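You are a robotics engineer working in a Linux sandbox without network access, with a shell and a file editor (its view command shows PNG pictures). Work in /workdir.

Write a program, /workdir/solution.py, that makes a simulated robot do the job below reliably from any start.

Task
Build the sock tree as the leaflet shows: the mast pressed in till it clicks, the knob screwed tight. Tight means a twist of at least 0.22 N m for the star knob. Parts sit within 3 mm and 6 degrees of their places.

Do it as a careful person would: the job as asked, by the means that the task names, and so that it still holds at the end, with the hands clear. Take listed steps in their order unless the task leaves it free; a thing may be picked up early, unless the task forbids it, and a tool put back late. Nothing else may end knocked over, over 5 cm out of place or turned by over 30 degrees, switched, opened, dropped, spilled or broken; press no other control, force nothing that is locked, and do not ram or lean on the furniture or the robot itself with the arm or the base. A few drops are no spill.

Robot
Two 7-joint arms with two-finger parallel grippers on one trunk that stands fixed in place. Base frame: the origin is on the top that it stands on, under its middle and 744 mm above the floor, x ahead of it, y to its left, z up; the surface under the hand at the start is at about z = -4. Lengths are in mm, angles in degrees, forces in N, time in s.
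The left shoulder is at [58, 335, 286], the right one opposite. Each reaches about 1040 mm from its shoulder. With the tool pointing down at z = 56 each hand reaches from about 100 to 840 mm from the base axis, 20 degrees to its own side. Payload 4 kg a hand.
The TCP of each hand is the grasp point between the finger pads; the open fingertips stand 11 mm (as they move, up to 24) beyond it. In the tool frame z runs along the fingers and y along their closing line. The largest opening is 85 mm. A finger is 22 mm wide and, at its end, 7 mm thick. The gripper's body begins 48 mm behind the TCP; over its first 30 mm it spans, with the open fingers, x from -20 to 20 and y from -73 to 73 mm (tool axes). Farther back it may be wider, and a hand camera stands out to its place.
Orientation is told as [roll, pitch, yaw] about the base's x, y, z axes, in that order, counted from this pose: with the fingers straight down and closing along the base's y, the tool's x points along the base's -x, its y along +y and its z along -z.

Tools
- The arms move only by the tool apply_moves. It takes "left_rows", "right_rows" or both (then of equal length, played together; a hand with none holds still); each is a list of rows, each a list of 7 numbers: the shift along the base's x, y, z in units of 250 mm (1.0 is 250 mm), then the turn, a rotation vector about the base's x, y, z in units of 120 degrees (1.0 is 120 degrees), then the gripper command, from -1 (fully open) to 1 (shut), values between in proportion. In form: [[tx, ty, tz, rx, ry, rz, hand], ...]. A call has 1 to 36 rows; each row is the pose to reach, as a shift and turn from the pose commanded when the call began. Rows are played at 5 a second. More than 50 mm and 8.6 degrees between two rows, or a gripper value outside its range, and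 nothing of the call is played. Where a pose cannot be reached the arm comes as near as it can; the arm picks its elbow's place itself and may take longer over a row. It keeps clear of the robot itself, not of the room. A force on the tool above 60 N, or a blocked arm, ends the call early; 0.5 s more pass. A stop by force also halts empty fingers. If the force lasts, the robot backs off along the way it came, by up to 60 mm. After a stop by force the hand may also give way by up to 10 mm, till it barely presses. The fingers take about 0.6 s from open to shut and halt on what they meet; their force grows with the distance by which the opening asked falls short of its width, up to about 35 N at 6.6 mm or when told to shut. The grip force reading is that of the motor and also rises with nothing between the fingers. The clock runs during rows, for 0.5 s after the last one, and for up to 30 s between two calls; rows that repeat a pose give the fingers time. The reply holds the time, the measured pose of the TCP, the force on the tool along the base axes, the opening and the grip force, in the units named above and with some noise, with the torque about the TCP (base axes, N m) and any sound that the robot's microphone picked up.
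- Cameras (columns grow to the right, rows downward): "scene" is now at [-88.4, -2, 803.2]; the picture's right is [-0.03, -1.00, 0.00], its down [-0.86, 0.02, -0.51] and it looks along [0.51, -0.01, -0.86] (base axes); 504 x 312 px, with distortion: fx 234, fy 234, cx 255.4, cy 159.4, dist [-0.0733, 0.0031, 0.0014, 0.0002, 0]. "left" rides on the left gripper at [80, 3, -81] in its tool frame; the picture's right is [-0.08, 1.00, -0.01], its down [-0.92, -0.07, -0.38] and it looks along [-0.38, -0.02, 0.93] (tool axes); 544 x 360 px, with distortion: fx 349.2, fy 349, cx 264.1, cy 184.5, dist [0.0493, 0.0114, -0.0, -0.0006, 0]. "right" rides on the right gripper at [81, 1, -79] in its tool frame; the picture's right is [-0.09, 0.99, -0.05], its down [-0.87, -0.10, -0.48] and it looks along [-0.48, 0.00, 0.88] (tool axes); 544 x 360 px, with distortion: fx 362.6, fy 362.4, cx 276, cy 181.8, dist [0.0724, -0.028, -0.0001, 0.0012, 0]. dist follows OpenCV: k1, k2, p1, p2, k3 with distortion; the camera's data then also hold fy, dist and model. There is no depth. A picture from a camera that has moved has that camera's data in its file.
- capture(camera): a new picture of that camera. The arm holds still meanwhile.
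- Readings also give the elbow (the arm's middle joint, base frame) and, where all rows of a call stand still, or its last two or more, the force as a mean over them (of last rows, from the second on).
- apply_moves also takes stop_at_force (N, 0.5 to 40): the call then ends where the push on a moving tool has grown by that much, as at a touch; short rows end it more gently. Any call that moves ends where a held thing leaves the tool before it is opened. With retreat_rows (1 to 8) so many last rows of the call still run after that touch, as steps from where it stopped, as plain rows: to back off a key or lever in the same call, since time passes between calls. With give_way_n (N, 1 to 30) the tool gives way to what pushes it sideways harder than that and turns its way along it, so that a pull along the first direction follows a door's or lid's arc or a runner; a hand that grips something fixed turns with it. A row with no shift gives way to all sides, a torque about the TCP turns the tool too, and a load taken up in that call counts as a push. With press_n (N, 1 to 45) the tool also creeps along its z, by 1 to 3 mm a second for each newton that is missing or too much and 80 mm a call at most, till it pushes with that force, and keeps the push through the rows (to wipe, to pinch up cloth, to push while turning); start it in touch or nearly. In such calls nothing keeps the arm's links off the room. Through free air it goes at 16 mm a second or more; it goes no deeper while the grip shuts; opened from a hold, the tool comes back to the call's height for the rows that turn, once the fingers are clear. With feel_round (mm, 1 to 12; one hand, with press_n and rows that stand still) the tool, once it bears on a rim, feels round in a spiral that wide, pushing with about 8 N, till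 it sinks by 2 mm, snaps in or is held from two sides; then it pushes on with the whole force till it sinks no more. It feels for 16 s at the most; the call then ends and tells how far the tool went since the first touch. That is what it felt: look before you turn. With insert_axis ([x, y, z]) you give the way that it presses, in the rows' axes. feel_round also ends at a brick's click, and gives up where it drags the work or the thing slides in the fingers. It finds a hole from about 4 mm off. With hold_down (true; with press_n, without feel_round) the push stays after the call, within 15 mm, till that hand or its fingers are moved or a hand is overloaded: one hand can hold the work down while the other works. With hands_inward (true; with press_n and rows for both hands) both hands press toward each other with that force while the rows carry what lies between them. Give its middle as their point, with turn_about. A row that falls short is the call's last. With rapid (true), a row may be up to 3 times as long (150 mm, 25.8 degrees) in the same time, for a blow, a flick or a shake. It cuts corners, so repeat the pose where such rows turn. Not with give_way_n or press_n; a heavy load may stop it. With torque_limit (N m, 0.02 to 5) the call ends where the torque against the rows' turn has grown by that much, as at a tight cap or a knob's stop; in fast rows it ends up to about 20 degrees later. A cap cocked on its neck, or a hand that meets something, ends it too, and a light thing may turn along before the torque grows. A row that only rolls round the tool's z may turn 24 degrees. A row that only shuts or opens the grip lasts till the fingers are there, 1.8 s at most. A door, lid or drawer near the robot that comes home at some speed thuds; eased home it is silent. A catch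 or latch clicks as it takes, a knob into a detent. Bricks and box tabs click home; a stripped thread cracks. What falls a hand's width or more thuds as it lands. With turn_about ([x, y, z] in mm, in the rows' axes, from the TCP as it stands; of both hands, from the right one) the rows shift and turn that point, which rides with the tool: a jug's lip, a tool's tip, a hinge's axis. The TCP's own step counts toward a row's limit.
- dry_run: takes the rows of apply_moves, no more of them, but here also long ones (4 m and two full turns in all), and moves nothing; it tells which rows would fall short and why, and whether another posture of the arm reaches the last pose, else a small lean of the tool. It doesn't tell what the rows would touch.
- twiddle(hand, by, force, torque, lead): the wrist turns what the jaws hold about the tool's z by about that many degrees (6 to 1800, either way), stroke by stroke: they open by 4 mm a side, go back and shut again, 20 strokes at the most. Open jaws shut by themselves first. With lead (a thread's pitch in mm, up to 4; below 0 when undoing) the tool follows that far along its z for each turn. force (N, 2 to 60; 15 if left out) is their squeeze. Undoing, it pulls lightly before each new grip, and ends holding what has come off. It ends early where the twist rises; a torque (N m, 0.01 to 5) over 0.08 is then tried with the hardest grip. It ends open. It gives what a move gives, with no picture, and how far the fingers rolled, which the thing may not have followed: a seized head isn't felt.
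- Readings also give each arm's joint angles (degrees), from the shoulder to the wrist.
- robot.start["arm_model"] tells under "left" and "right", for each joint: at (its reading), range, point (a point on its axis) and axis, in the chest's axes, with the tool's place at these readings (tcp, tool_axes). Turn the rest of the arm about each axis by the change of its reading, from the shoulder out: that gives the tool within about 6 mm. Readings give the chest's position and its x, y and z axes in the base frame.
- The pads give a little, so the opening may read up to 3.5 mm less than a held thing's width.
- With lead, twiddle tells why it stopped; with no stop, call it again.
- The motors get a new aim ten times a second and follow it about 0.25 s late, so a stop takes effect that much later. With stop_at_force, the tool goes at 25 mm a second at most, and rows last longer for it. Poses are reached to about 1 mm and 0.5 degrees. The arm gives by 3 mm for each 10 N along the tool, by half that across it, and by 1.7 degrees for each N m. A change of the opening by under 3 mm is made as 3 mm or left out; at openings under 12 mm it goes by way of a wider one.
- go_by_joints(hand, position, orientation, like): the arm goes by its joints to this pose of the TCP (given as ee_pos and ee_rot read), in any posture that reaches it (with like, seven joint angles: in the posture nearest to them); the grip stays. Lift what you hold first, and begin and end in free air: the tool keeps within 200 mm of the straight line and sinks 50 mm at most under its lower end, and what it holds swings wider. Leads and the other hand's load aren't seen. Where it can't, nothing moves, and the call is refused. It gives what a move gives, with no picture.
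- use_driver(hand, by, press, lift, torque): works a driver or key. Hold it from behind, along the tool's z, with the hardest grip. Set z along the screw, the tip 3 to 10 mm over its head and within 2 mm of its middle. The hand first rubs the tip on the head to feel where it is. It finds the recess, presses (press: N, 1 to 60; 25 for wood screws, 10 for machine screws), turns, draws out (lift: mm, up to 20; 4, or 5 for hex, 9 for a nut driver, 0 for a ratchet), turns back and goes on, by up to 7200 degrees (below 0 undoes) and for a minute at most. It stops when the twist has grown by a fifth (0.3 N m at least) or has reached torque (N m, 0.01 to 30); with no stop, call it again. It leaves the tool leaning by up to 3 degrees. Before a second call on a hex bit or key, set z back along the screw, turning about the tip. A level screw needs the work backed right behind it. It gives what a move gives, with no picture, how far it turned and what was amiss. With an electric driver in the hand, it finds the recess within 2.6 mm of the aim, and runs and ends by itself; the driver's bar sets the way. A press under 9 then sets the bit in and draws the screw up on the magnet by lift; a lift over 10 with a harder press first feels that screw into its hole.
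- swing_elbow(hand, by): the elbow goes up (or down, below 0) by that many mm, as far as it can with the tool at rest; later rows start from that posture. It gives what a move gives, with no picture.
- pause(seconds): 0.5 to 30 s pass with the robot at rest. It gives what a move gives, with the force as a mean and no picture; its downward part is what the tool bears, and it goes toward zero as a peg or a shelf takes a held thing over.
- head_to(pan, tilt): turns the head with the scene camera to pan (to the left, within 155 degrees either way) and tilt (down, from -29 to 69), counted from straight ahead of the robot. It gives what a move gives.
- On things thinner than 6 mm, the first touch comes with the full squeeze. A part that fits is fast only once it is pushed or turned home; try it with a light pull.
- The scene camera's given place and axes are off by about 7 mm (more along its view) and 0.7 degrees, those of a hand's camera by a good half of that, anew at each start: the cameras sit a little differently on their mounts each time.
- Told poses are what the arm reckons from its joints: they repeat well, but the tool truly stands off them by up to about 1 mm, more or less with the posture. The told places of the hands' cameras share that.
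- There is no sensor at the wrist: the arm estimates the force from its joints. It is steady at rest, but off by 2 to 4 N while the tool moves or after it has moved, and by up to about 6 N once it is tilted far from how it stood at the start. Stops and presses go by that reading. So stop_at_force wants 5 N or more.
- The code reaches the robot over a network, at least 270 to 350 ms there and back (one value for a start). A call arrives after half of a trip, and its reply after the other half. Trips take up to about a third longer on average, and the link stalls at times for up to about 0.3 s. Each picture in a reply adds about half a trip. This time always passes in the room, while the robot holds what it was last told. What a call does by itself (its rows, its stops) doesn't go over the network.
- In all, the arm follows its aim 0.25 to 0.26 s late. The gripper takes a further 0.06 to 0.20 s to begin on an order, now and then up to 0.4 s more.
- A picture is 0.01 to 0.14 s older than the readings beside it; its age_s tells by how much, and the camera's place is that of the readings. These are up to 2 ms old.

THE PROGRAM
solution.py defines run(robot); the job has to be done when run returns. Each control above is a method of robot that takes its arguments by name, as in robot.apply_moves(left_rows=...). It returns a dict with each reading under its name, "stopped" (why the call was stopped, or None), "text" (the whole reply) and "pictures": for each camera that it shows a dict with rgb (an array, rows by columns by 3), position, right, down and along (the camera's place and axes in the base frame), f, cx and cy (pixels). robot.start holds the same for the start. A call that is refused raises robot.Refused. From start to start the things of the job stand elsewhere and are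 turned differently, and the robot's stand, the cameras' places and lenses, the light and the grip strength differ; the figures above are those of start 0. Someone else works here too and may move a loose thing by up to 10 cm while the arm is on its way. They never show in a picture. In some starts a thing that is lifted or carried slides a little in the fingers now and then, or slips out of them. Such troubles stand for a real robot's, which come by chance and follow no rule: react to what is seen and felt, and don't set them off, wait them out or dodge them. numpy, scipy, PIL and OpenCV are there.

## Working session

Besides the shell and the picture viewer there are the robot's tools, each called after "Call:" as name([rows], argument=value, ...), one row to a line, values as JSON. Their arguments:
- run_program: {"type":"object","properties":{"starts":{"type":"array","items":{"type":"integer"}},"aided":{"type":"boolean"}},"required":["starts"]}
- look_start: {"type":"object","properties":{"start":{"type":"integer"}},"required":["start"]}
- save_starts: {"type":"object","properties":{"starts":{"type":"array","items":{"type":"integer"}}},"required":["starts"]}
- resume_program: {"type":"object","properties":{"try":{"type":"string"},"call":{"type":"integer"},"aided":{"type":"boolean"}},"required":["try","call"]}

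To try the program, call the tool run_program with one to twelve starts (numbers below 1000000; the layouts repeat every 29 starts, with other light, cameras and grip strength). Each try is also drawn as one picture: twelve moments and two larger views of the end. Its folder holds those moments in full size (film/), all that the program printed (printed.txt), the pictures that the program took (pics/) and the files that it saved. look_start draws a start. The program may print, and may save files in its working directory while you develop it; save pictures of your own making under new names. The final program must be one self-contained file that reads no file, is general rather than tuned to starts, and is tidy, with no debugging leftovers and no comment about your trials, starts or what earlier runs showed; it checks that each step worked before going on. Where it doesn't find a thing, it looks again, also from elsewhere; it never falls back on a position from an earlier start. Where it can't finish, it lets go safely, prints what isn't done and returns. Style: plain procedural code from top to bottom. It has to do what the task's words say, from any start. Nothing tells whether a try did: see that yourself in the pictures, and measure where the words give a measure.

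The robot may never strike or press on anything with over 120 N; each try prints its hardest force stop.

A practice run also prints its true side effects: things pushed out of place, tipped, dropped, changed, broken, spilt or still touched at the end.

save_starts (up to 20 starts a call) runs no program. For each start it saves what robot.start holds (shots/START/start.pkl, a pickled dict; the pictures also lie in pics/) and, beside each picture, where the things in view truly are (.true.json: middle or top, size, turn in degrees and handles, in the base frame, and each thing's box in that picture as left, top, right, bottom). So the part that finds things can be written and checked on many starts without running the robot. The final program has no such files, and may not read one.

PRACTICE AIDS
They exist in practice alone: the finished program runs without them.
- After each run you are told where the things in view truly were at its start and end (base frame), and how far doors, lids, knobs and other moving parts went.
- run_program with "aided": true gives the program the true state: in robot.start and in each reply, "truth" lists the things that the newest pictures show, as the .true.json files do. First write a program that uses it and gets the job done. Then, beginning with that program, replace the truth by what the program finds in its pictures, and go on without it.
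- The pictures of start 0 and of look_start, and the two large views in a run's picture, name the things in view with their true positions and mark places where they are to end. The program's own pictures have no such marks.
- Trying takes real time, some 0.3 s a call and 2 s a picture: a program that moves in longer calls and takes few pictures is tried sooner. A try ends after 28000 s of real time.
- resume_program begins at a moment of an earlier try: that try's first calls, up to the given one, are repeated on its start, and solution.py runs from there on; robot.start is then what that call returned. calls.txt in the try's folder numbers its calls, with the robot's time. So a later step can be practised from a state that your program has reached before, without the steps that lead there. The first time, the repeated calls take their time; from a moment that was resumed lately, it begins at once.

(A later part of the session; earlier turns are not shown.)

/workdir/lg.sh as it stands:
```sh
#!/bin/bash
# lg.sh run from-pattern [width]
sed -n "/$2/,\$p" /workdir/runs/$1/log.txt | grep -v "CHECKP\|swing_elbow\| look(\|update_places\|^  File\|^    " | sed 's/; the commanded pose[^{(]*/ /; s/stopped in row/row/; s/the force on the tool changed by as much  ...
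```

```bash
cd /workdir && cat build.py && wc -l src/*.py && cat src/h_build.py
```

```text
#!/usr/bin/env python3
"""build.py [final] [exp=file] [resume=runs/xxx/state_N.pkl]"""
import sys,glob,zlib,base64
a=dict(x.split('=') if '=' in x else (x,1) for x in sys.argv[1:])
s=''.join(open(f).read() for f in sorted(glob.glob('/workdir/src/*.py'))).rstrip()+'\n'
if 'final' not in a:
    r=base64.b64encode(zlib.compress(open(a['resume'],'rb').read())).decode() if 'resume' in a else ''
    s+=f'\n_RESUME={r!r}\n'+open('/workdir/dev_tail.py').read()
    if 'exp' in a: s+=open(a['exp']).read()
compile(s,'solution.py','exec'); open('/workdir/solution.py','w').write(s); print(len(s.splitlines()),'lines')
  134 src/a_base.py
  103 src/b_shapes.py
  241 src/c_see.py
  321 src/d_move.py
  261 src/e_find.py
  183 src/f_look.py
  422 src/g_hand.py
  322 src/h_build.py
 1987 total
# ---------------------------------------------------------------- building the tree

SOCKET_FLOOR = 15.5
PITCH, SNUG, TIGHT = 1.25, 0.1, 0.3     # the knob's thread, and its twist in N m
GOES_ON = {"mast": ["foot"], "hub": ["mast"], "arm": ["hub"], "disc": ["mast", "hub"], "knob": ["mast", "hub", "disc"]}


def seats(name):
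    """The poses that a part may take in the tree, and how far above them it begins to go on."""
    scale, sort = SITE["scale"], kind(name)
    clamp = SHOULDER + HUB_HIGH + BAR_HIGH
    spot, step, entry = {
        "mast": (Z * SOCKET_FLOOR, 90, SOCKET_TOP - SOCKET_FLOOR),
        "hub": (Z * SHOULDER, 90, STUD_TIP - SHOULDER),
        "arm": (X * HOLE_OUT + Z * HUB_HIGH, 90, LEG_LONG),
        "disc": (Z * clamp, 30, STUD_TIP - clamp),
        "knob": (Z * (clamp + DISC_HIGH), 30, STUD_TIP - clamp - DISC_HIGH)}[sort]
    poses = [PLACE[GOES_ON[sort][0]] @ pose(turn=Z * yaw) @ pose(spot * scale) for yaw in range(0, 360, step)]
    taken = [PLACE[other] for other in BUILT if kind(other) == sort and other != name]
    return [at for at in poses if all(norm(at[:3, 3] - other[:3, 3]) > 10 for other in taken)], entry * scale


def solids_of(name, at):
    return [planes @ inv(at) for planes in shape(name)["solids"]]


def tree_shape(names, near):
    """The edges of these parts of the tree round a spot, as one shape in the base frame."""
    pieces = []
    for number, name in enumerate(names):
        form, at = shape(name), PLACE[name]
        piece = {key: form[key] @ at[:3, :3].T for key in ("tangents", "faces", "other faces", "outward")}
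        piece.update(points=carry(at, form["points"]), piece=form["piece"] + 10 * number, colour=form["colour"])
        pieces.append({key: values[norm(piece["points"] - near) < 90] for key, values in piece.items()})
    whole = {key: np.concatenate([piece[key] for piece in pieces]) for key in pieces[0]}
    return dict(whole, solids=[planes for name in BUILT for planes in solids_of(name, PLACE[name])])


def see_tree(names, near, views, spread=(3, 3, 0.3, 0.01, 0.01, 1)):
    """Brings the tree's place in line with views of these parts of it."""
    change, score = fit(tree_shape(names, near), pose(), views, (14, 10, 6, 4, 2, 2), spread, pivot=pose(near))
    if score < 0.25:
        search_tree()
        raise Trouble("the tree was not in its place")
    move_tree(change)


def steadied(view, names, near):
    """The view of the hand that looks on, shifted till it shows the tree where the working hand has found it."""
    pivot = frame(near, near - view["eye"][:3, 3], view["eye"][:3, 0])
    spread = (2, 2, 0.1, 0.01, 0.01, 0.01)
    change, score = fit(tree_shape(names, near), pose(), [behind_load(view)], (8, 6, 4, 2, 2), spread, pivot)
    return dict(view, eye=inv(change) @ view["eye"]) if score > 0.25 else view


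def behind_load(view):
    """The view, with what the hands hold counted among what hides things from it."""
    for hand, hold in HELD.items():
        tool = view["tool"] if view["camera"] == hand else tool_pose(hand)
        view = blocked(view, tool @ hold["seat"] @ shape(hold["name"])["boxes"])
    return view


def lookouts(hand, over, points):
    """Poses near the one over the tree, those first from which the loaded hand sees the most of these points."""
    rated = []
    for side, pitch in itertools.product(range(0, 360, 45), (0, 12, 24)):
        tool = shifted(over, 12 * Z + 45 * heading(side)) @ pose(turn=Y * pitch)
        hidden = 1 - in_sight(behind_load(view_from(hand, tool)), points).mean()
        rated.append((strain(hand, tool) + pitch / 50 + 3 * hidden, tool))
    return [tool for _, tool in cheapest(rated)]


def bring_over(hand):
    """Carries the part over one of its places in the tree. Gives that place's number and a picture taken on the way."""
    hold = HELD[hand]
    name, (targets, _) = hold["name"], seats(hold["name"])
    costs = setting_costs(hand, name, hold)
    costs += [norm(turn_between(tool_pose(hand) @ hold["seat"], target)) / 400 for target in targets]
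    top = max(carry(PLACE[part], shape(part)["points"])[:, 2].max() for part in BUILT)
    park(OTHER[hand])
    for k in np.roll(np.argsort(costs)[:np.sum(costs < 100)], -hold["failures"]):
        bottom = carry(targets[k], shape(name)["points"])[:, 2].min()
        over = shifted(targets[k] @ inv(hold["seat"]), Z * (top + 16 - bottom))
        points = tree_shape(GOES_ON[kind(name)], targets[k][:3, 3])["points"]
        points = points[np.argsort(norm(points - targets[k][:3, 3]))[:300:3]]
        for tool in lookouts(hand, over, points)[:3]:
            arrived = travel(hand, tool, over)
            check_hold(hand)
            if arrived:
                view = snap(hand)
                slide(hand, over, 15)
                return k, view
    raise Trouble(f"the {kind(name)} cannot be brought over the tree")


def look_on(hand, target):
    """Brings the other hand's camera to where it sees, from the side, the held part and its place in the tree."""
    hold, tool = HELD[hand], tool_pose(hand)
    points = shape(hold["name"])["points"]
    points = points[np.argsort(norm(points))[:180:6]]
    points = np.concatenate([carry(at, points) for at in (target, shifted(target, 25 * Z), tool @ hold["seat"])])
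    sights = [unit(heading(side) * slope - Z) for slope in (1.2, 1.7, 2.5) for side in range(0, 360, 15)]
    sights = [sight for sight in sights if angle(sight, target[:3, 3] - (tool @ MOUNT[hand])[:3, 3]) > 35]
    if JAWS[OTHER[hand]] < WIDE:
        set_jaws(OTHER[hand], WIDE)
    for distance, sideways in ((220, 0.6), (220, 0.3), (300, 0.3), (260, 0)):
        if look([OTHER[hand]], points, distance, [sight for sight in sights if abs(sight @ tool[:3, 1]) >= sideways]):
            return True
    return False


def see_both(hand, near, earlier):
    """Finds the tree and the held part anew, in new pictures by both hands."""
    check_hold(hand)
    sort = kind(HELD[hand]["name"])
    own, side = snap(hand), snap(OTHER[hand])
    if earlier:
        see_tree(GOES_ON[sort], near, [behind_load(view) for view in (*earlier, own)])
    see_held(hand, [blocked(view, tree_boxes()) for view in (own, steadied(side, GOES_ON[sort], near))])


def lower(hand, home, short):
    """Lowers the part till it is within so much of home, feeling round for the hole where it sticks."""
    for _ in range(3):
        slide(hand, shifted(tool_pose(hand), Z * (home[2, 3] - 2 - tool_pose(hand)[2, 3])), 1.5, stop_at_force=6)
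        check_hold(hand)
        if tool_pose(hand)[2, 3] - home[2, 3] < short:
            return
        play(hand, [row(hand)] * 2, press_n=9, feel_round=3, insert_axis=[0, 0, -1])


def astray(at, target):
    """How far a part is from a pose, in mm, and how far it leans, in degrees."""
    return norm(at[:3, 3] - target[:3, 3]), angle(at[:3, 2], target[:3, 2])


def insert(hand, k, lookout):
    """Sets the held part into its place of this number and checks that it is in. The hand keeps hold of it."""
    hold = HELD[hand]
    name, sort = hold["name"], kind(hold["name"])
    targets, entry = seats(name)
    near, short = targets[k][:3, 3] + entry / 2 * Z, {"mast": 5, "knob": entry + 1.5}.get(sort, 3)
    need(look_on(hand, targets[k]), f"the other hand cannot see the {sort}")
    for height in (entry + 7, entry + 3):
        see_both(hand, near, [lookout])
        target = seats(name)[0][k]
        home = target @ inv(hold["seat"])
        drive(hand, line(tool_pose(hand), shifted(home, Z * max(tool_pose(hand)[2, 3] - home[2, 3], height)), 5))
        slide(hand, shifted(home, height * Z), 5, stop_at_force=7)
    lower(hand, home, short)
    see_both(hand, near, [])
    off, lean = astray(tool_pose(hand) @ hold["seat"], target)
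    need(off < short + 0.5 and lean < 6, f"the {sort} did not go in")


def seen_in_place(name, target, views):
    """The part's pose, where the views show it at this place in the tree; else None."""
    views = [blocked(steadied(view, GOES_ON[kind(name)], target[:3, 3]), tree_boxes()) for view in views]
    fits = [fit(shape(name), target @ pose(turn=Y * droop), views, (12, 8, 5, 3, 2), (1, 1, 1, 2, 2, 2), target)
            for droop in (0, 2.5, 5)]
    score, at = best_of((score, at) for at, score in fits)
    off, lean = astray(at, target)
    return at if score > 0.2 and off < 5 and lean < 8 else None


def check_built(name, target):
    """Makes sure that a part stands in its place without the fingers, looking again from elsewhere if in doubt."""
    PLACE[name] = target
    at = seen_in_place(name, target, [snap(hand) for hand in HANDS])
    if at is None:
        views = look_twice(HANDS, carry(target, shape(name)["points"][::15]), 260)
        at = seen_in_place(name, target, views) if views else None
    if at is None:
        SITE["lost at"] = PLACE.pop(name)[:3, 3]
        raise Trouble(f"the {kind(name)} did not stay in its place")
    PLACE[name] = at if kind(name) == "arm" else target
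    BUILT.append(name)


def reach_over(spot, opening):
    """Brings an open hand straight over a spot on the tree's axis and finds the tree from there.

    Gives that hand and its pose at the spot.
    """
    tools = [spot @ pose(turn=Z * yaw) @ DOWN for yaw in range(0, 360, 90)]
    options = [(strain(hand, way_in(shifted(at, 25 * Z))).max() + norm(at[:3, 3] - shoulder(hand)) / 1000, hand, at)
               for hand in HANDS for at in tools]
    for _, hand, tool in cheapest(options):
        park(OTHER[hand])
        set_jaws(hand, opening)
        if travel(hand, shifted(tool, 80 * Z), tool):
            before, upright = PLACE["mast"], [name for name in BUILT if name in ("mast", "hub", "disc")]
            see_tree(upright, spot[:3, 3] - 30 * Z, [snap(hand)], (3, 3, 0.05, 0.01, 0.01, 0.5))
            return hand, PLACE["mast"] @ inv(before) @ tool
    raise Trouble("no hand gets over the tree")


def clicked():
    return any("snap" in sound or "click" in sound for sound in HEARD)


def press_mast():
    """Presses on the mast's shoulder, a fingertip on either side of the tenon, till it clicks."""
    hand, tool = reach_over(PLACE["mast"] @ pose(Z * (SHOULDER * SITE["scale"] + fingertip(12) + 3)), 34)
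    slide(hand, tool, 5, stop_at_force=9)
    set_jaws(hand, 0)
    for force in (25, 35, 45, 45) if abs(opening_of(hand) - 11.9 * SITE["scale"]) < 3 else ():
        play(hand, [row(hand)] * 12, press_n=force)
        if clicked():
            break
    slide(hand, shifted(tool_pose(hand), 2 * Z))
    set_jaws(hand, 34)
    back_off(hand, 80)
    need(clicked(), "the mast has not clicked in")


def start_thread(hand):
    """Turns the knob about its own axis under a light push, as far as the wrist goes, so that its thread catches."""
    tool = tool_pose(hand)
    axis = (tool @ HELD[hand]["seat"])[:3, 3]
    turns = [-8 * Z * k for k in range(1, 37)]
    path = [pose(axis, turn) @ shifted(tool, -axis) for turn in turns]
    while len(turns) > 1 and not follow(hand, path[:len(turns)], joints_of(hand)):
        turns = turns[:-3] or turns[:1]
    rows = [row(hand, turn=turn) for turn in turns]
    play(hand, rows, press_n=5, torque_limit=TIGHT, turn_about=(axis - tool[:3, 3]).tolist())
    check_hold(hand)


def knob_gap():
    return PLACE["knob"][2, 3] - seats("knob")[0][0][2, 3]


def twist(hand, by, torque):
    """Turns the knob on, stroke by stroke, and notes how far down that takes it. Tells whether it met this torque."""
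    reply = call("twiddle", hand=hand, by=by, lead=PITCH, torque=torque)
    PLACE["knob"] = shifted(PLACE["knob"], -Z * min(reply["fingers rolled"] / 360 * PITCH, knob_gap()))
    return "torque" in str(reply["stopped"])


def screw_knob():
    """Runs the knob down the stud and tightens it on the disc."""
    spot = pose(Z * (4 * SITE["scale"] + fingertip(33.5)))
    hand, tool = reach_over(PLACE["knob"] @ spot, 55)
    slide(hand, tool, 5, stop_at_force=9)
    tight = any(twist(hand, 720, SNUG) for _ in range(5)) and twist(hand, 50, TIGHT)
    set_jaws(hand, 55)
    back_off(hand, 80)
    need(tight, "the knob does not come tight")
    need(knob_gap() < 3, "the knob sticks above the disc")


def build(sort):
    """Adds one part of this kind to the tree. One that slips out right over its place may have dropped into it."""
    hand = fetch(sort)
    name = HELD[hand]["name"]
    k, lookout = bring_over(hand)
    over, perch = tool_pose(hand), pose(Z * (seats(name)[1] if sort == "knob" else 0))
    try:
        insert(hand, k, lookout)
        if sort == "knob":
            start_thread(hand)
            turned = inv(seats(name)[0][k]) @ tool_pose(hand) @ HELD[hand]["seat"]
            perch = frame(Z * turned[2, 3], Z, turned[:3, 0])
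        let_go(hand)
    except Trouble:
        if hand in HELD:
            slide(hand, shifted(tool_pose(hand), Z * (over[2, 3] - tool_pose(hand)[2, 3])), 4)
            raise
        back_off(hand)
    check_built(name, seats(name)[0][k] @ perch)


def persist(step, *arguments):
    """Does a step, and does it over where it goes wrong."""
    for left in reversed(range(8)):
        try:
            return step(*arguments)
        except Trouble as trouble:
            need(left, str(trouble))
            print(f"Trying again: {trouble}.")
            for hold in HELD.values():
                hold["failures"] += 1


def wake(robot):
    RIG.update(robot.start, robot=robot)
    SITE.update(gain={}, scale=1.0, level=3.0, fixed={"trunk": TRUNK}, screens=np.zeros((0, 4, 4)))
    keep_above(UNSEEN)
    for hand in HANDS:
        LENS[hand], JAWS[hand] = robot.start["pictures"][hand], WIDE
        eye = frame(*(LENS[hand][key] for key in ("position", "along", "right")))
        TOLD[hand] = MOUNT[hand] = inv(tool_pose(hand)) @ eye


def clear_away(hand):
    """Lays down what the hand may still hold, if need be right where it is, and parks the hand."""
    if hand in HELD and not put_down(hand):
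        slide(hand, shifted(tool_pose(hand), Z * (SITE["level"] - tool_pose(hand)[2, 3])), 5, stop_at_force=6)
        let_go(hand)
    park(hand)


def run(robot):
    wake(robot)
    steps = [("find the parts", survey), ("set the mast in", build, "mast"), ("press it home", press_mast),
             *((f"fit {part}", build, kind(part)) for part in PARTS[1:]), ("screw the knob tight", screw_knob)]
    try:
        while steps:
            persist(*steps[0][1:])
            del steps[0]
        print("The sock tree is built.")
    except Trouble as trouble:
        print(f"Stopped: {trouble}. Not done: {', '.join(step[0] for step in steps)}.")
    for hand in sorted(HANDS, key=lambda hand: hand not in HELD):
        try:
            persist(clear_away, hand)
        except Trouble as trouble:
            print(f"The {hand} hand is not parked: {trouble}.")
```

```bash
cd /workdir && cat src/g_hand.py
```

```text
# ---------------------------------------------------------------- gripping

# Where a part can be held: the spot between the pads, the closing lines, the width there, how far
# the fingertips may go past the spot, and how awkward it is to fit the part from that hold.
UNFIT = 100.0
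HOLDS = {
    "mast": [(Z * z, ring(1, 4), 19.8, (12, 7, 3), cost)
             for z, cost in ((68, 0), (85, 0.3), (110, 0.8), (20, UNFIT), (150, UNFIT))],
    "hub": [(Z * 15, ring(1, 4), 57.5, (9, 5), 0)],
    "arm": [*((X * x + Z * 5.8, [Y, -Y], 11.6, (12, 8, 4), cost)
              for x, cost in ((24, 0), (42, 1.5), (62, 4), (103, UNFIT))),
            *((X * x + Z * 5.8, [Z, -Z], 11.6, (8, 4, 2, -1.5, -5), UNFIT) for x in (19, 33, 47, 61, 97, 103.4, 110)),
            (Z * -13.5, [X, -X], 9.7, (6, 3), UNFIT), (X * 103.4 + Z * 25, [X, -X], 52.5, (3,), UNFIT)],
    "disc": [(Z * 13, ring(1, 12), 23.0, (5, 2), 0), (Z * 21.5, ring(1, 12), 23.0, (7.5,), 1.5),
             (Z * 3.5, ring(1, 12), 52.8, (2,), 3)],
    "knob": [(Z * 13, ring(1, 12), 33.5, (9, 5), 0), (Z * 6, ring(1, 12), 33.5, (5,), UNFIT)],
}
GRIPS = {}


def fitting_cost(sort, closing, lean):
    """How awkward it is to fit a part with the tool leaning so far about this closing line."""
    if sort == "arm":
        return UNFIT if closing[2] or abs(lean) > 20 else float(closing[1] < 0)
    least, most = {"mast": (30, 60), "hub": (-30, 30), "disc": (-30, 30), "knob": (0, 0)}[sort]
    return 0 if least <= lean <= most else UNFIT


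def grips(name):
    """All grips on a part, each with the part's seat in the tool frame."""
    sort, scale = kind(name), SITE["scale"]
    if sort not in GRIPS:
        GRIPS[sort] = []
        for spot, closings, width, depths, cost in HOLDS[sort]:
            for closing, lean, depth in itertools.product(closings, range(-180, 180, 15), depths):
                closing = np.r_[closing, 0][:3]
                way = carry(pose(turn=-lean * closing), Y if closing[2] else -Z)
                tool = frame((spot + way * depth) * scale - way * fingertip(width * scale), way, np.cross(closing, way))
                slant = abs(way @ SLIM.get(sort, 0 * Z))
                if slant > 0.75 or depth + 11 * slant < 1.9:
                    continue
                if gaps((tool @ hand_boxes(width * scale + 8))[None], shape(name)["boxes"])[0] > 0.8:
                    GRIPS[sort].append(dict(seat=inv(tool), width=width * scale, spot=spot * scale,
                                            cost=3 / max(depth, 1) + 4 * (sort == "arm" and closing[0] != 0),
                                            fitting=cost + fitting_cost(sort, closing, lean)))
    return GRIPS[sort]


def roominess(tools, load, others):
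    """A cost for each tool pose: 0 with room all round, 100 where the load would touch something."""
    gap = gaps(tools[:, None] @ load, others, 10.0)
    return np.clip(1 - gap / 6, 0, 1) + 100.0 * (gap < 1)


def way_in(tools):
    """For a tool pose, or for each of several, the poses on the straight way into it."""
    return tools[..., None, :, :] @ np.array([pose(-Z * back) for back in (0, 15, 30, 55)])


def alike(a, b):
    """From 0 to 1, how nearly two tool poses put the fingers in the same places."""
    closing = min(angle(a[:3, 1], b[:3, 1]), angle(a[:3, 1], -b[:3, 1]))
    return max(0, 1 - (norm(a[:3, 3] - b[:3, 3]) + angle(a[:3, 2], b[:3, 2]) / 2 + closing) / 50)


def pick_options(name):
    """The ways to take a loose part where it lies: (cost, hand, grip, opening, the tool's pose).

    The pads may come a little askew to the faces of a slim part; they turn it square as they shut.
    """
    options, room = [], room_boxes([name])
    for grip, askew in itertools.product(grips(name), (0, 7, -7, 14, -14) if kind(name) in SLIM else [0]):
        spot = pose(carry(grip["seat"], grip["spot"]))
        tools = way_in(PLACE[name] @ inv(grip["seat"]) @ spot @ pose(turn=X * askew) @ inv(spot))
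        lean = angle(tools[0, :3, 2], -Z)
        if lean > 63 or roominess(tools[:1], hand_boxes(grip["width"]), room)[0] >= 100:
            continue
        tight, opening = min((roominess(tools, hand_boxes(opening), room).max() + cost, opening)
                             for opening, cost in zip(grip["width"] + np.array([22, 14, 8, 5]), (0, 0.3, 0.8, 3)))
        cost = grip["cost"] + abs(askew) / 6 + tight + (lean / 45) ** 2
        cost += sum(2 * alike(tools[0], at) for at in MISSED)
        options += [(cost + strain(hand, tools).max(), hand, grip, opening, tools[0]) for hand in HANDS]
    return cheapest(options)


def cheapest(options):
    """The options that can be done, the best first."""
    return sorted((option for option in options if option[0] < 100), key=lambda option: option[0])


def setting_costs(hand, name, grip):
    """For each of a part's places in the tree, how awkward it is to set it there from this grip and let go.

    The wrist had better keep off the other hand's side and be wound back for the knob, and a drying arm had better
    not reach out over others that are still to come.
    """
    if grip["fitting"] >= UNFIT:
        return np.array([UNFIT])
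    targets, entry = seats(name)
    tools = np.array(targets) @ inv(grip["seat"])
    above = pose(Z * (entry + 30)) @ tools
    costs = np.maximum(strain(hand, tools), strain(hand, above)) + (angle(tools[:, :3, 2], -Z) / 45) ** 2
    costs += 3 * np.maximum(SIDE[hand] * tools[:, 1, 2], 0)
    if name == "knob":
        costs += angle(tools[:, :3, 0], np.cross(Z, tools[:, :3, 3] - shoulder(hand))) / 60
    for other in loose("arm") if kind(name) == "arm" else ():
        if other != name and other in PLACE:
            apart = centre(other, PLACE[other]) - [carry(at, 110 * X) for at in targets]
            costs += 3 * np.clip(1 - norm(apart[:, :2]) / 220, 0, 1)
    return costs + grip["fitting"] + roominess(tools, hand_boxes(min(grip["width"] + 12, WIDE)), room_boxes([name]))


def locate(name):
    """Gets a loose part's pose from two close pictures, and looks for it where it is gone."""
    sort, spot = kind(name), None
    for farther in (0, 0, 25, 50, 75):
        if name not in PLACE:
            search(sort, spot)
        need(name in PLACE, f"the {sort} is not to be found")
        before, spot = PLACE[name], centre(name, PLACE[name])
        length = before[:3, :3] @ SLIM.get(sort, 0 * Z)
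        distance = farther + (265 if sort == "mast" else 215)
        views = look_twice(HANDS, carry(before, shape(name)["points"][::15]), distance, length)
        update_places(sort, views)
        if name in PLACE and PLACE[name] is not before and len(showing(name, PLACE[name], views, 0.75)) == 2:
            return
        if name in PLACE and PLACE[name] is before:
            del PLACE[name]
    raise Trouble(f"the {sort} cannot be made out well")


def ends_borne(name, at, view):
    """Whether a picture bears out the edges that run across a long part. The others fit anywhere along it."""
    form, length = shape(name), SLIM[kind(name)]
    crosswise = np.abs(form["tangents"] @ length) < 0.5
    ends = {key: values if key in ("boxes", "solids") else values[crosswise] for key, values in form.items()}
    at, _ = fit(form, at, [view], (8, 4, 2), [0.5] * 6)
    at, score = fit(ends, at, [view], (8, 4, 2), (*(0.1 + 2 * length), 0.01, 0.01, 0.01), pivot=at)
    return score > 0.14 or visible_edges(ends, at, view)[3].sum() < 4


def unmoved(name, view):
    """Whether a picture from just over a part shows it where it is thought to be."""
    at, score = fit(shape(name), PLACE[name], [view], (6, 4, 2), (0.5, 0.5, 0.1, 0.1, 0.1, 0.5))
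    near = score > 0.3 and norm(centre(name, at) - centre(name, PLACE[name])) < 3
    return near and (kind(name) not in SLIM or ends_borne(name, at, view))


def check_hold(hand):
    """Makes sure that the hand still has its part. If not, the fingers are opened, as they may have met another."""
    hold = HELD[hand]
    if opening_of(hand) < hold["width"] / 2:
        SITE["lost at"] = centre(hold["name"], tool_pose(hand) @ hold["seat"])
        del HELD[hand]
        PLACE.pop(hold["name"], None)
        set_jaws(hand, hold["width"] + 4)
        raise Trouble(f"the {kind(hold['name'])} slipped out")


def back_off(hand, by=55):
    slide(hand, tool_pose(hand) @ pose(-Z * by), 12)


def let_go(hand):
    """Opens the fingers a little and draws them back. The part is taken to stay where it is."""
    hold = HELD.pop(hand)
    PLACE[hold["name"]] = tool_pose(hand) @ hold["seat"]
    set_jaws(hand, hold["width"] + 12)
    back_off(hand)


def grasp(hand, name, grip, tool):
    """Goes in from just behind a grip and shuts the fingers; tells whether they hold the part."""
    opening = JAWS[hand]
    if slide(hand, tool, 5, stop_at_force=9) or norm(tool_pose(hand)[:3, 3] - tool[:3, 3]) < 2:
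        set_jaws(hand, 0)
        if abs(opening_of(hand) - grip["width"]) < 5:
            HELD[hand] = dict(grip, name=name, failures=0)
            return True
        set_jaws(hand, opening)
    back_off(hand)
    return False


def lift(hand, name, grip, tool):
    """Grasps a loose part from just over it and lifts it clear."""
    need(unmoved(name, snap(hand)), f"the {kind(name)} has been moved")
    need(grasp(hand, name, grip, tool), f"the {kind(name)} did not come between the fingers")
    if kind(name) in SLIM and not ends_borne(name, tool_pose(hand) @ grip["seat"], snap(hand)):
        let_go(hand)
        raise Trouble(f"the {kind(name)} lies otherwise in the fingers than planned")
    ends = np.array([shifted(tool, 45 * Z), tool @ pose(-55 * Z)])
    slide(hand, ends[gaps(ends[:, None] @ load_boxes(hand), room_boxes(), 8.0).argmax()], 9)
    check_hold(hand)


def pick(name, options):
    """Takes a loose part by the first of these options that an arm can get to; tells whether one could."""
    for _, hand, grip, opening, tool in options[:8] + options[8:60:5]:
        park(OTHER[hand])
        if abs(JAWS[hand] - opening) > 1:
            set_jaws(hand, opening)
        if travel(hand, tool @ pose(-55 * Z), tool):
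            try:
                lift(hand, name, grip, tool)
            except Trouble:
                MISSED.append(tool)
                raise
            return True
    return False


def see_held(hand, views):
    """Finds how the part sits in the fingers now.

    A fit that has the part slid counts for less where it also has more of it out of sight.
    """
    hold, here = HELD[hand], tool_pose(hand)
    form, pivot = shape(hold["name"]), here @ pose(carry(hold["seat"], hold["spot"]))
    before = here @ hold["seat"]

    def shown(at):
        return 0.01 + sum(in_sight(view, carry(at, form["points"])).mean() for view in views)

    def tried(slip, roll=0.15):
        start = pivot @ slip @ inv(pivot) @ before
        at, score = fit(form, start, views, (10, 6, 4, 3, 2), (2, 0.5, 2, roll, 2, 0.3), pivot)
        return score * min(1, shown(at) / shown(before)) ** 0.5, inv(here) @ at

    firm = tried(pose())
    slips = [pose((x, 0, z), Y * turn) for x in (-8, 0, 8) for z in (-5, 0, 6) for turn in (-22, -10, 0, 10, 22)]
    slid = best_of([*map(tried, slips), *(tried(pose(turn=X * turn), 2) for turn in (-14, -7, 7, 14))])
    score, seat = slid if slid[0] > firm[0] + 0.05 else firm
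    need(score > 0.25, f"the {kind(hold['name'])} cannot be made out in the fingers")
    hold["seat"] = seat


# ---------------------------------------------------------------- changing the grip

# The axes that point up when a part rests on the board, and how far each rest is from the one to fit it from.
RESTS = {"mast": [(up, 0) for up in (X, -X, Y, -Y)], "hub": [(Z, 0), *((up, 6) for up in (X, -X, Y, -Y))],
         "arm": [(Y, 0), (-Y, 0), (unit(Z - 0.15 * X), 3), (unit(0.15 * X - Z), 3)], "disc": [(Z, 0), (-Z, 12)],
         "knob": [(Z, 0), (-Z, 12), *((heading(side), 6) for side in range(30, 360, 60))]}


def takeovers(grip, wanted):
    """Those of the wanted grips (cost, grip) that leave room for a hand that has this grip."""
    def swept(grip, spare):
        return np.concatenate([tool @ hand_boxes(grip["width"] + spare) for tool in way_in(inv(grip["seat"]))[::3]])

    room = gaps(np.array([swept(other, 16) for _, other in wanted]), swept(grip, 12), 30.0) if wanted else []
    return cheapest((cost + (30 - gap) / 8 + 100 * (gap < 6), other) for (cost, other), gap in zip(wanted, room))


def wanted_grips(hand, name):
    """The grips (cost, grip) from which this hand can set the part into the tree."""
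    return cheapest((grip["cost"] + setting_costs(hand, name, grip).min(), grip) for grip in grips(name))


def meetings(hand, grip):
    """Poses of the held part at which the other hand can take it by this grip, the best first."""
    hold, other = HELD[hand], OTHER[hand]
    giver, taker = inv(hold["seat"]), inv(grip["seat"])
    between = inv(frame(grip["spot"], giver[:3, 2] - taker[:3, 2] + Z / 99, taker[:3, 0] + taker[:3, 1] / 9))
    turns = np.array([pose(turn=Z * yaw) @ pose(turn=Y * pitch) @ pose(turn=Z * roll) @ between
                      for yaw in range(0, 360, 20) for pitch in (70, 90, 110) for roll in range(0, 360, 20)])
    spots = np.array([*map(pose, itertools.product((330, 430, 530, 630), range(-300, 301, 100), (150, 240, 330)))])
    poses = (spots[:, None] @ turns).reshape(-1, 4, 4)
    costs = norm(poses[:, :3, 3] - tool_pose(hand)[:3, 3]) / 1000
    for who, tool in ((hand, giver), (other, taker)):
        costs += np.maximum(strain(who, poses @ tool), strain(who, poses @ tool @ pose(-55 * Z)))
        costs += (angle((poses @ tool)[:, :3, 2], -Z) / 70) ** 2
    costs += angle(poses[:, :3, :3] @ (giver[:3, 2] - taker[:3, 2]), -Y * SIDE[hand]) ** 2 / 50 ** 2
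    drawn_back = pose(-55 * Z) @ hand_boxes(WIDE)
    both = np.concatenate([giver @ load_boxes(hand), giver @ drawn_back, taker @ drawn_back])
    poses = poses[np.argsort(costs)[:min(600, np.sum(costs < 100))]]
    return poses[gaps(poses[:, None] @ both, room_boxes()) > 30] if len(poses) else poses


def hand_over(hand, choice):
    """Passes the part to the other hand, which takes it by one of these grips; tells whether it did."""
    hold, other = HELD[hand], OTHER[hand]
    name = hold["name"]
    for _, grip in choice[:4]:
        for at in meetings(hand, grip)[:40:8]:
            park(other)
            arrived = travel(hand, at @ inv(hold["seat"]), at @ inv(hold["seat"]) @ pose(-55 * Z))
            check_hold(hand)
            if arrived and abs(JAWS[other] - grip["width"] - 16) > 1:
                set_jaws(other, grip["width"] + 16)
            if arrived and travel(other, at @ inv(grip["seat"]) @ pose(-55 * Z), at @ inv(grip["seat"])):
                check_hold(hand)
                see_held(hand, [snap(hand), snap(other)])
                need(takeovers(hold, [(0, grip)]), f"the {kind(name)} has slid in the fingers")
                tool = tool_pose(hand) @ hold["seat"] @ inv(grip["seat"])
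                slide(other, tool @ pose(-40 * Z), 10)
                need(grasp(other, name, grip, tool), f"the {kind(name)} did not come between the fingers")
                let_go(hand)
                check_hold(other)
                return True
    return False


def resting_options(hand, rests):
    """Free places on the board where the hand can lay its part down in one of these rests: (cost, the part's pose).

    A part that is not yet upright there has to lie so that a hand can come at its top face.
    """
    hold = HELD[hand]
    name, form = hold["name"], shape(hold["name"])
    room, fingers = room_boxes(), hand_boxes(hold["width"] + 12)
    standing = room[room[:, 2, 3] > SITE["level"]]
    spots = carry(SITE["board"], list(itertools.product(range(-330, 331, 22), range(-108, 109, 36), [0])))
    options = []
    for up, cost in rests:
        rest = inv(frame(middle(name), up, np.roll(up, 1) + 0.1))
        rest = shifted(rest, Z * (1.5 - carry(rest, form["points"])[:, 2].min()))
        lean = angle((rest @ inv(hold["seat"]))[:3, 2], -Z)
        if lean < 63:
            poses = np.array([pose(spot, Z * yaw) @ rest for spot in spots for yaw in range(0, 360, 30)])
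            tools = poses @ inv(hold["seat"])
            free = gaps(poses[:, None] @ form["boxes"], standing, 90.0)
            costs = cost + lean / 45 + (90 - free) / 30 + 100 * (free < 10)
            costs += [0 if on_board(carry(at, form["points"][::9]), 19) else 100 for at in poses]
            costs += np.max([np.abs(norm(poses[:, :2, 3] - shoulder(who)[:2]) - 480) / 100 for who in HANDS], 0)
            costs += strain(hand, tools) + roominess(tools, fingers, room)
            if cost and not up[2]:
                onward = [poses @ frame(middle(name) + 20 * (up + Z), -up - Z, x) for x in (Z, -Z)]
                efforts = [strain(who, tool) + roominess(tool, fingers, room) for who in HANDS for tool in onward]
                costs += np.min(efforts, 0).clip(0, 5)
            options += zip(costs, poses)
    return cheapest(options)


def put_down(hand, upright=False):
    """Lays the part on a free place of the board; tells whether it did."""
    park(OTHER[hand])
    rests = RESTS[kind(HELD[hand]["name"])]
    for _, at in resting_options(hand, rests[:1] if upright else rests)[:40:4]:
        tool = at @ inv(HELD[hand]["seat"])
        arrived = travel(hand, shifted(tool, 35 * Z), tool)
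        check_hold(hand)
        if arrived:
            slide(hand, shifted(tool, -2 * Z), 3, stop_at_force=6)
            let_go(hand)
            return True
    return False


def regrip_cost(hand, name, grip, wanted):
    """How much it takes to get from this grip to setting the part into the tree."""
    direct = setting_costs(hand, name, grip).min()
    passed = min((cost for cost, _ in takeovers(grip, wanted[OTHER[hand]][:24])), default=20)
    if kind(name) in SLIM:
        return min(direct, 3 + passed)
    lean = angle(grip["seat"][2, :3], -Z)
    fingers, ground = inv(grip["seat"]) @ hand_boxes(grip["width"] + 12), box((-500, 500), (-500, 500), (-50, -1.5))
    can_stand = lean < 50 and gaps(fingers[None], ground[None])[0] > 1
    return min(direct, 5 if can_stand else 12 + lean / 30, 10 + passed)


def urgency(name):
    """Parts on top of others go first, then those near the tree, which will spread over them. Lower is sooner."""
    if name not in PLACE:
        return 100
    others = np.concatenate([PLACE[other] @ shape(other)["boxes"] for other in PLACE if other != name])
    rising = np.array([shifted(PLACE[name], Z * by) @ shape(name)["boxes"] for by in range(8, 50, 8)])
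    return np.clip(-gaps(rising, others).min(), 0, 10) + norm(centre(name, PLACE[name]) - PLACE["foot"][:3, 3]) / 100


def take(sort):
    """Picks up a loose part of this kind, in the grip that leads to the tree most easily."""
    if "lost at" in SITE:
        search(sort)
    tried = []
    while len(tried) < len(loose(sort)):
        name = min((name for name in loose(sort) if name not in tried), key=urgency)
        locate(name)
        tried.append(name)
        if urgency(name) < min((urgency(other) for other in loose(sort) if other not in tried), default=100) + 1.5:
            wanted = {hand: wanted_grips(hand, name) for hand in HANDS}
            options, onward = pick_options(name), {}
            for _, hand, grip, *_ in options:
                if (hand, id(grip)) not in onward:
                    onward[hand, id(grip)] = regrip_cost(hand, name, grip, wanted)
            options = [(cost + onward[hand, id(grip)], hand, grip, *more) for cost, hand, grip, *more in options]
            if pick(name, cheapest(options)):
                return
    raise Trouble(f"no hand gets at the {sort}")


def change_grip(hand):
    """Stands a small part upright to take it anew, or passes a part to the other hand, or lays it down another way."""
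    hold, other = HELD[hand], OTHER[hand]
    name = hold["name"]
    wanted = {who: wanted_grips(who, name) for who in HANDS}
    if kind(name) not in SLIM and put_down(hand, upright=True):
        return
    if hand_over(hand, takeovers(hold, wanted[other])) or put_down(hand):
        return
    passing = takeovers(hold, [(grip["cost"], grip) for grip in grips(name)])
    need(hand_over(hand, cheapest((cost + regrip_cost(other, name, grip, wanted), grip) for cost, grip in passing)),
         f"the grip on the {kind(name)} cannot be changed")


def fetch(sort):
    """Gets a part of this kind into a hand, in a grip from which it can be set into the tree. Gives that hand.

    A part that has twice failed in one grip is laid down and taken anew.
    """
    for _ in range(6):
        if not HELD:
            take(sort)
        (hand, hold), = HELD.items()
        if hold["failures"] > 1 and put_down(hand):
            continue
        if setting_costs(hand, hold["name"], hold).min() < 100:
            return hand
        change_grip(hand)
    raise Trouble(f"no grip on the {sort} serves to fit it")
```

```bash
cd /workdir && ./lg.sh 032_start114 '^\[23[0-9] ' 200 | head -50
```

```text
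[230 t552]   see_held(right, [view88, view89]) -> None 
[230 t552]      seat 0.39 d [ 0.4 -0.1  0.1] [-0. -0. -0.] c [552.6 -98.2 224.7] ([553.0, -98.0, 225.0], -57.0, 1)
[230 t552]   astray(<[515.7 -41.7 222.2] z[ -1   0 100] x[ 55 -84   0]>, <[515.7 -42.  222.2] z[  0   0 100] x[ 55 -84   0]>) -> [0.29, 0.31] 
[230 t552]  let_go(right)
[232 t559]  check_built(arm 1, <[515.7 -42.  222.2] z[  0   0 100] x[ 55 -84   0]>)
[234 t559]   astray(<[516.  -42.6 222.3] z[ -1  -7 100] x[ 55 -83  -5]>, <[515.7 -42.  222.2] z[  0   0 100] x[ 55 -84   0]>) -> [0.73, 3.92] 
[234 t559]      inplace arm 1 0.70 True
[234 t559] build(arm)
[234 t559]  locate(arm 4)
[239 t576]    detect(arm, [view92, view93], [<[ 646.8 -482.7    0.1] z[ 79 -60  13] x[61 79 -3]>]) -> [[0.47, <[ 647.2 -482.7   -1.3] z[ 79 -61   1] x[61 79  0]>]] 
[239 t576]  options 82 [('4.93', 'right', '[102.3   0.    6.1]', '200.00'), ('4.93', 'right', '[102.3   0.    6.1]', '200.00'), ('4.94', 'right', '[109.    0.    6.1]', '200.00')]
[242 t584]  ends_borne(arm 4, <[ 646.9 -482.7   -1.3] z[ 79 -61   1] x[61 79  0]>, view94) -> True 
[242 t584]  unmoved(arm 4, view94) -> True 
[242 t584]  grasp(right, arm 4, {..}, <[ 714.3 -405.3   18.7] z[   1   -1 -100] x[61 79  0]>)
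[243 t584]   > apply_moves {'stop_at_force': 9} STOP: None  ([714.0, -405.5, 18.2], 'F', [-0.9, -0.3, -0.1], 'M', [0.16, -0.27, 0.03], 'w', 34.4)
[244 t590]   shut 0.0 33.4 [-0.9, -0.3, -0.1]
[246 t594]  -> False
[246 t594]  TROUBLE the arm did not come between the fingers
[246 t594] build(arm)
[246 t594]  locate(arm 4)
[250 t599]    detect(arm, [view95, view96], [<[ 647.2 -482.7   -1.3] z[ 79 -61   1] x[61 79  0]>]) -> [[0.46, <[ 632.6 -553.5   -1.1] z[ 80 -60  -1] x[60 80  0]>]] 
[254 t607]    detect(arm, [view97, view98], [<[ 632.6 -553.5   -1.1] z[ 80 -60  -1] x[60 80  0]>]) -> [[0.47, <[ 632.8 -553.6   -1.7] z[ 80 -60   1] x[60 80  0]>]] 
[254 t607]  options 80 [('5.01', 'right', '[102.3   0.    6.1]', '200.00'), ('5.01', 'right', '[102.3   0.    6.1]', '200.00'), ('5.01', 'right', '[109.    0.    6.1]', '200.00')]
[256 t616]  ends_borne(arm 4, <[ 632.5 -553.7   -1.6] z[ 80 -61   1] x[61 80  0]>, view99) -> True 
[256 t616]  unmoved(arm 4, view99) -> True 
[256 t616]  grasp(right, arm 4, {..}, <[ 699.3 -475.7   18.3] z[   1   -1 -100] x[60 80  0]>)
[257 t616]   > apply_moves {'stop_at_force': 9} STOP: None  ([699.3, -476.4, 18.1], 'F', [-0.9, 0.0, 0.4], 'M', [0.01, -0.15, -0.09], 'w', 34.0)
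[258 t621]   shut 12.7 40.7 [-0.9, 0.1, 0.5]
[258 t621]  -> True
[259 t621]  ends_borne(arm 4, <[ 632.9 -554.4   -1.2] z[ 80 -60   1] x[60 80  0]>, view100) -> True 
[260 t624]  hand_over(right, list34)
[265 t639]   see_held(right, [view101, view102]) -> None 
[265 t639]      seat 0.23 d [ 0.1  0.2 -0.7] [ 0.   0.1 -0.2] c [ 593.2 -296.4  219.9] ([593.0, -296.0, 220.0], 170.0, 51)
[266 t644]   grasp(left, arm 4, {..}, <[ 627.9 -291.2  247.8] z[ 18 -75 -64] x[ 89 -15  43]>)
[267 t644]    > apply_moves {'stop_at_force': 9} STOP: None  ([627.8, -290.5, 248.0], 'F', [0.1, -0.4, -0.3], 'M', [-0.03, 0.18, 0.13], 'w', 28.8)
[268 t648]    shut 12.5 41.0 [0.2, -0.4, -0.3]
[268 t648]   -> True
[268 t648]   let_go(right)
[270 t651]  -> True
[274 t665]  insert(left, 0, view103)
[274 t665]   look_on(left, <[521.5 -14.4 222.2] z[  0   0 100] x[84 55  0]>)
[277 t670]   -> True
[279 t670]   see_tree([hub], [521.5 -14.4 232.6], [view103, view105]) -> None 
[279 t670]      tree 0.53 d [-1.   0.7  0.2] [0.1]
[279 t670]   see_held(left, [view105, view106]) -> None 
[279 t670]      seat 0.45 d [0.3 0.3 0.6] [-0.  -0.2  0.1] c [577.6  22.  300.1] ([579.0, 22.0, 300.0], 33.0, 0)
[281 t676]   > apply_moves {'stop_at_force': 7} STOP: None  ([542.2, 0.0, 268.4], 'F', [0.2, 0.4, -1.4], 'M', [0.08, 0.16, 0.19], 'w', 12.5)
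[283 t679]   see_tree([hub], [521.5 -14.4 232.6], [view103, view107]) -> None 
[283 t679]      tree 0.51 d [ 0.1 -0.2  0.1] [0.1]
[283 t679]   see_held(left, [view107, view108]) -> None 
```

```bash
cd /workdir && ./lg.sh 032_start116 '^\[17[0-9] ' 220 | head -60
```

```text
[173 t423]  insert(right, 2, view66)
[173 t423]   look_on(right, <[433.9 -22.1 211.6] z[  0   0 100] x[-55 -84   0]>)
[174 t429]    TRAVEL FAILED travel(left, <[333.4 -28.  321.2] z[ 75   1 -66] x[-58  51 -64]>) [ -6.1  24.  -35.9  74.7  14.1  85.4 141.6] None
[174 t429]    TRAVEL FAILED travel(left, <[335.6 -18.2 320.1] z[ 71  -8 -70] x[-66  29 -70]>) [ -6.1  24.  -35.9  74.7  14.1  85.4 141.6] None
[174 t429]    TRAVEL FAILED travel(left, <[395.5  59.6 272.1] z[  7 -91 -41] x[-98 -13  13]>) [ -6.1  24.  -35.9  74.7  14.1  85.4 141.6] None
[174 t429]    TRAVEL FAILED travel(left, <[330.5 -44.3 320.9] z[ 71  15 -69] x[-70  22 -68]>) [ -6.1  24.  -35.9  74.7  14.1  85.4 141.6] None
[174 t429]    TRAVEL FAILED travel(left, <[329.8 -36.2 319.1] z[ 70   7 -71] x[-71   2 -70]>) [ -6.1  24.  -35.9  74.7  14.1  85.4 141.6] None
[174 t429]    TRAVEL FAILED travel(left, <[327.8 -55.5 317.7] z[ 67  21 -71] x[-67 -25 -70]>) [ -6.1  24.  -35.9  74.7  14.1  85.4 141.6] None
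[174 t429]    TRAVEL FAILED travel(left, <[408.3  64.2 254.2] z[-11 -98 -18] x[-78  -2  63]>) [ -6.1  24.  -35.9  74.7  14.1  85.4 141.6] None
[174 t429]    TRAVEL FAILED travel(left, <[333.4 -28.  321.2] z[ 75   1 -66] x[-58  51 -64]>) [ -6.1  24.  -35.9  74.7  14.1  85.4 141.6] None
[174 t429]    TRAVEL FAILED travel(left, <[335.6 -18.2 320.1] z[ 71  -8 -70] x[-66  29 -70]>) [ -6.1  24.  -35.9  74.7  14.1  85.4 141.6] None
[174 t429]    TRAVEL FAILED travel(left, <[330.5 -44.3 320.9] z[ 71  15 -69] x[-70  22 -68]>) [ -6.1  24.  -35.9  74.7  14.1  85.4 141.6] None
[174 t429]    TRAVEL FAILED travel(left, <[395.5  59.6 272.1] z[  7 -91 -41] x[-98 -13  13]>) [ -6.1  24.  -35.9  74.7  14.1  85.4 141.6] None
[174 t429]    TRAVEL FAILED travel(left, <[329.8 -36.2 319.1] z[ 70   7 -71] x[-71   2 -70]>) [ -6.1  24.  -35.9  74.7  14.1  85.4 141.6] None
[174 t429]    TRAVEL FAILED travel(left, <[327.8 -55.5 317.7] z[ 67  21 -71] x[-67 -25 -70]>) [ -6.1  24.  -35.9  74.7  14.1  85.4 141.6] None
[174 t429]    TRAVEL FAILED travel(left, <[408.3  64.2 254.2] z[-11 -98 -18] x[-78  -2  63]>) [ -6.1  24.  -35.9  74.7  14.1  85.4 141.6] None
[176 t448]   -> True
[178 t448]   see_tree([hub], [433.9 -22.1 221.4], [view66, view68]) -> None 
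[178 t448]      tree 0.59 d [ 0.4 -0.5  0.3] [-0.6]
[178 t448]   see_held(right, [view68, view69]) -> None 
[178 t448]      seat 0.24 d [-1.3  0.1  1.1] [ 0. -1. -0.] c [398.9 -75.7 286.2] ([399.0, -75.0, 287.0], -123.0, 1)
[180 t453]   > apply_moves {'stop_at_force': 7} STOP: None  ([421.0, -42.0, 265.2], 'F', [-0.2, -0.6, 1.3], 'M', [0.11, -0.13, -0.04], 'w', 12.0)
[182 t456]   see_tree([hub], [433.9 -22.1 221.4], [view66, view70]) -> None 
[182 t456]      tree 0.56 d [ 0.1 -0.   0.1] [-0.1]
[182 t456]   see_held(right, [view70, view71]) -> None 
[182 t456]      seat 0.20 d [ 0.2  0.3 -0.6] [-0.  -0.1 -0. ] c [398.9 -75.9 241. ] ([399.0, -75.0, 242.0], -124.0, 1)
[184 t461]   > apply_moves {'stop_at_force': 7} STOP: None  ([421.9, -40.9, 261.1], 'F', [0.1, -0.8, 1.0], 'M', [0.17, -0.16, -0.05], 'w', 12.0)
[184 t462]   lower(right, <[421.3 -41.6 238.5] z[   1    2 -100] x[56 83  2]>, 3)
[185 t462]    > apply_moves {'stop_at_force': 6} STOP: None  ([421.5, -41.8, 237.9], 'F', [-0.7, -2.5, 4.9], 'M', [0.12, -0.21, -0.01], 'w', 12.0)
[187 t467]   see_held(right, [view72, view73]) -> None 
[187 t467]      seat 0.47 d [-0.   0.6  0.8] [-13.3   0.9  -0. ] c [400.5 -76.3 212.3] ([399.0, -75.0, 214.0], -124.0, 1)
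[187 t467]   astray(<[436.3 -23.9 211.1] z[-20  12  97] x[-56 -83  -1]>, <[434.4 -22.6 212. ] z[  0   0 100] x[-56 -83   0]>) -> [2.46, 13.25] 
[187 t467]   TROUBLE the arm did not go in
[188 t475] build(arm)
[192 t484]  insert(right, 0, view74)
[192 t484]   look_on(right, <[460.4 -17.4 212. ] z[  0   0 100] x[ 83 -56   0]>)
[194 t488]   -> True
[196 t488]   see_tree([hub], [460.4 -17.4 221.8], [view74, view76]) -> None 
[196 t488]      tree 0.59 d [0.5 0.7 0.1] [0.2]
[196 t488]   see_held(right, [view76, view77]) -> None 
[196 t488]      seat 0.49 d [ 0.4 -0.7 -0.4] [14.1 -0.3  0. ] c [511.6 -53.  288.3] ([511.0, -53.0, 289.0], -34.0, 14)
[198 t494]   > apply_moves {'stop_at_force': 7} STOP: None  ([480.5, -29.7, 264.6], 'F', [0.2, -0.5, 2.4], 'M', [0.15, -0.08, -0.08], 'w', 12.0)
[200 t497]   see_tree([hub], [460.4 -17.4 221.8], [view74, view78]) -> None 
[200 t497]      tree 0.53 d [ 0.2  0.2 -0. ] [0.]
[200 t497]   see_held(right, [view78, view79]) -> None 
[200 t497]      seat 0.51 d [ 0.2  0.2 -0.6] [0.  0.2 0. ] c [514.1 -51.1 240.2] ([514.0, -52.0, 241.0], -34.0, 1)
[202 t501]   > apply_moves {'stop_at_force': 7} STOP: None  ([479.2, -30.5, 261.2], 'F', [2.0, -1.3, 0.9], 'M', [0.26, 0.18, -0.01], 'w', 12.0)
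[202 t503]   lower(right, <[480.2 -30.1 238.3] z[   0    1 -100] x[-83  55   1]>, 3)
[203 t503]    > apply_moves {'stop_at_force': 6} STOP: None  ([480.0, -30.6, 238.2], 'F', [0.5, -1.1, 6.5], 'M', [-0.03, 0.08, -0.03], 'w', 12.0)
[205 t507]   see_held(right, [view80, view81]) -> None 
[205 t507]      seat 0.46 d [ 0.5 -0.3  0.2] [0.  0.1 0. ] c [513.2 -51.9 213.7] ([514.0, -52.0, 215.0], -33.0, 1)
[205 t507]   astray(<[460.4 -16.8 211.9] z[  0  -1 100] x[ 83 -55  -1]>, <[461.2 -16.5 212. ] z[  0   0 100] x[ 83 -55   0]>) -> [0.81, 0.40] 
[205 t507]  let_go(right)
[207 t514]  check_built(arm 1, <[461.2 -16.5 212. ] z[  0   0 100] x[ 83 -55   0]>)
[209 t514]   astray(<[461.  -16.9 212.3] z[  5  -2 100] x[ 83 -56  -5]>, <[461.2 -16.5 212. ] z[  0   0 100] x[ 83 -55   0]>) -> [0.46, 2.83] 
[209 t514]      inplace arm 1 0.64 True
[209 t514] build(arm)
[209 t514]  locate(arm 3)
[214 t526]    detect(arm, [view84, view85], [<[ 717.3 -145.4   24. ] z[22 -2 98] x[ 96 -14 -22]>, <[702.  -45.8  26.6] z[  0   0 100] x[-48 -88   0]>]) -> [[0.68, <[702.7 -45.3  26.1] z[  3  -2 100] x[-48 -88   0]>], [0.
[214 t526]  options 285 [('1.52', 'right', '[23.8  0.   5.8]', '0.00'), ('1.67', 'right', '[23.8  0.   5.8]', '0.00'), ('1.70', 'right', '[23.8  0.   5.8]', '0.00')]
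```

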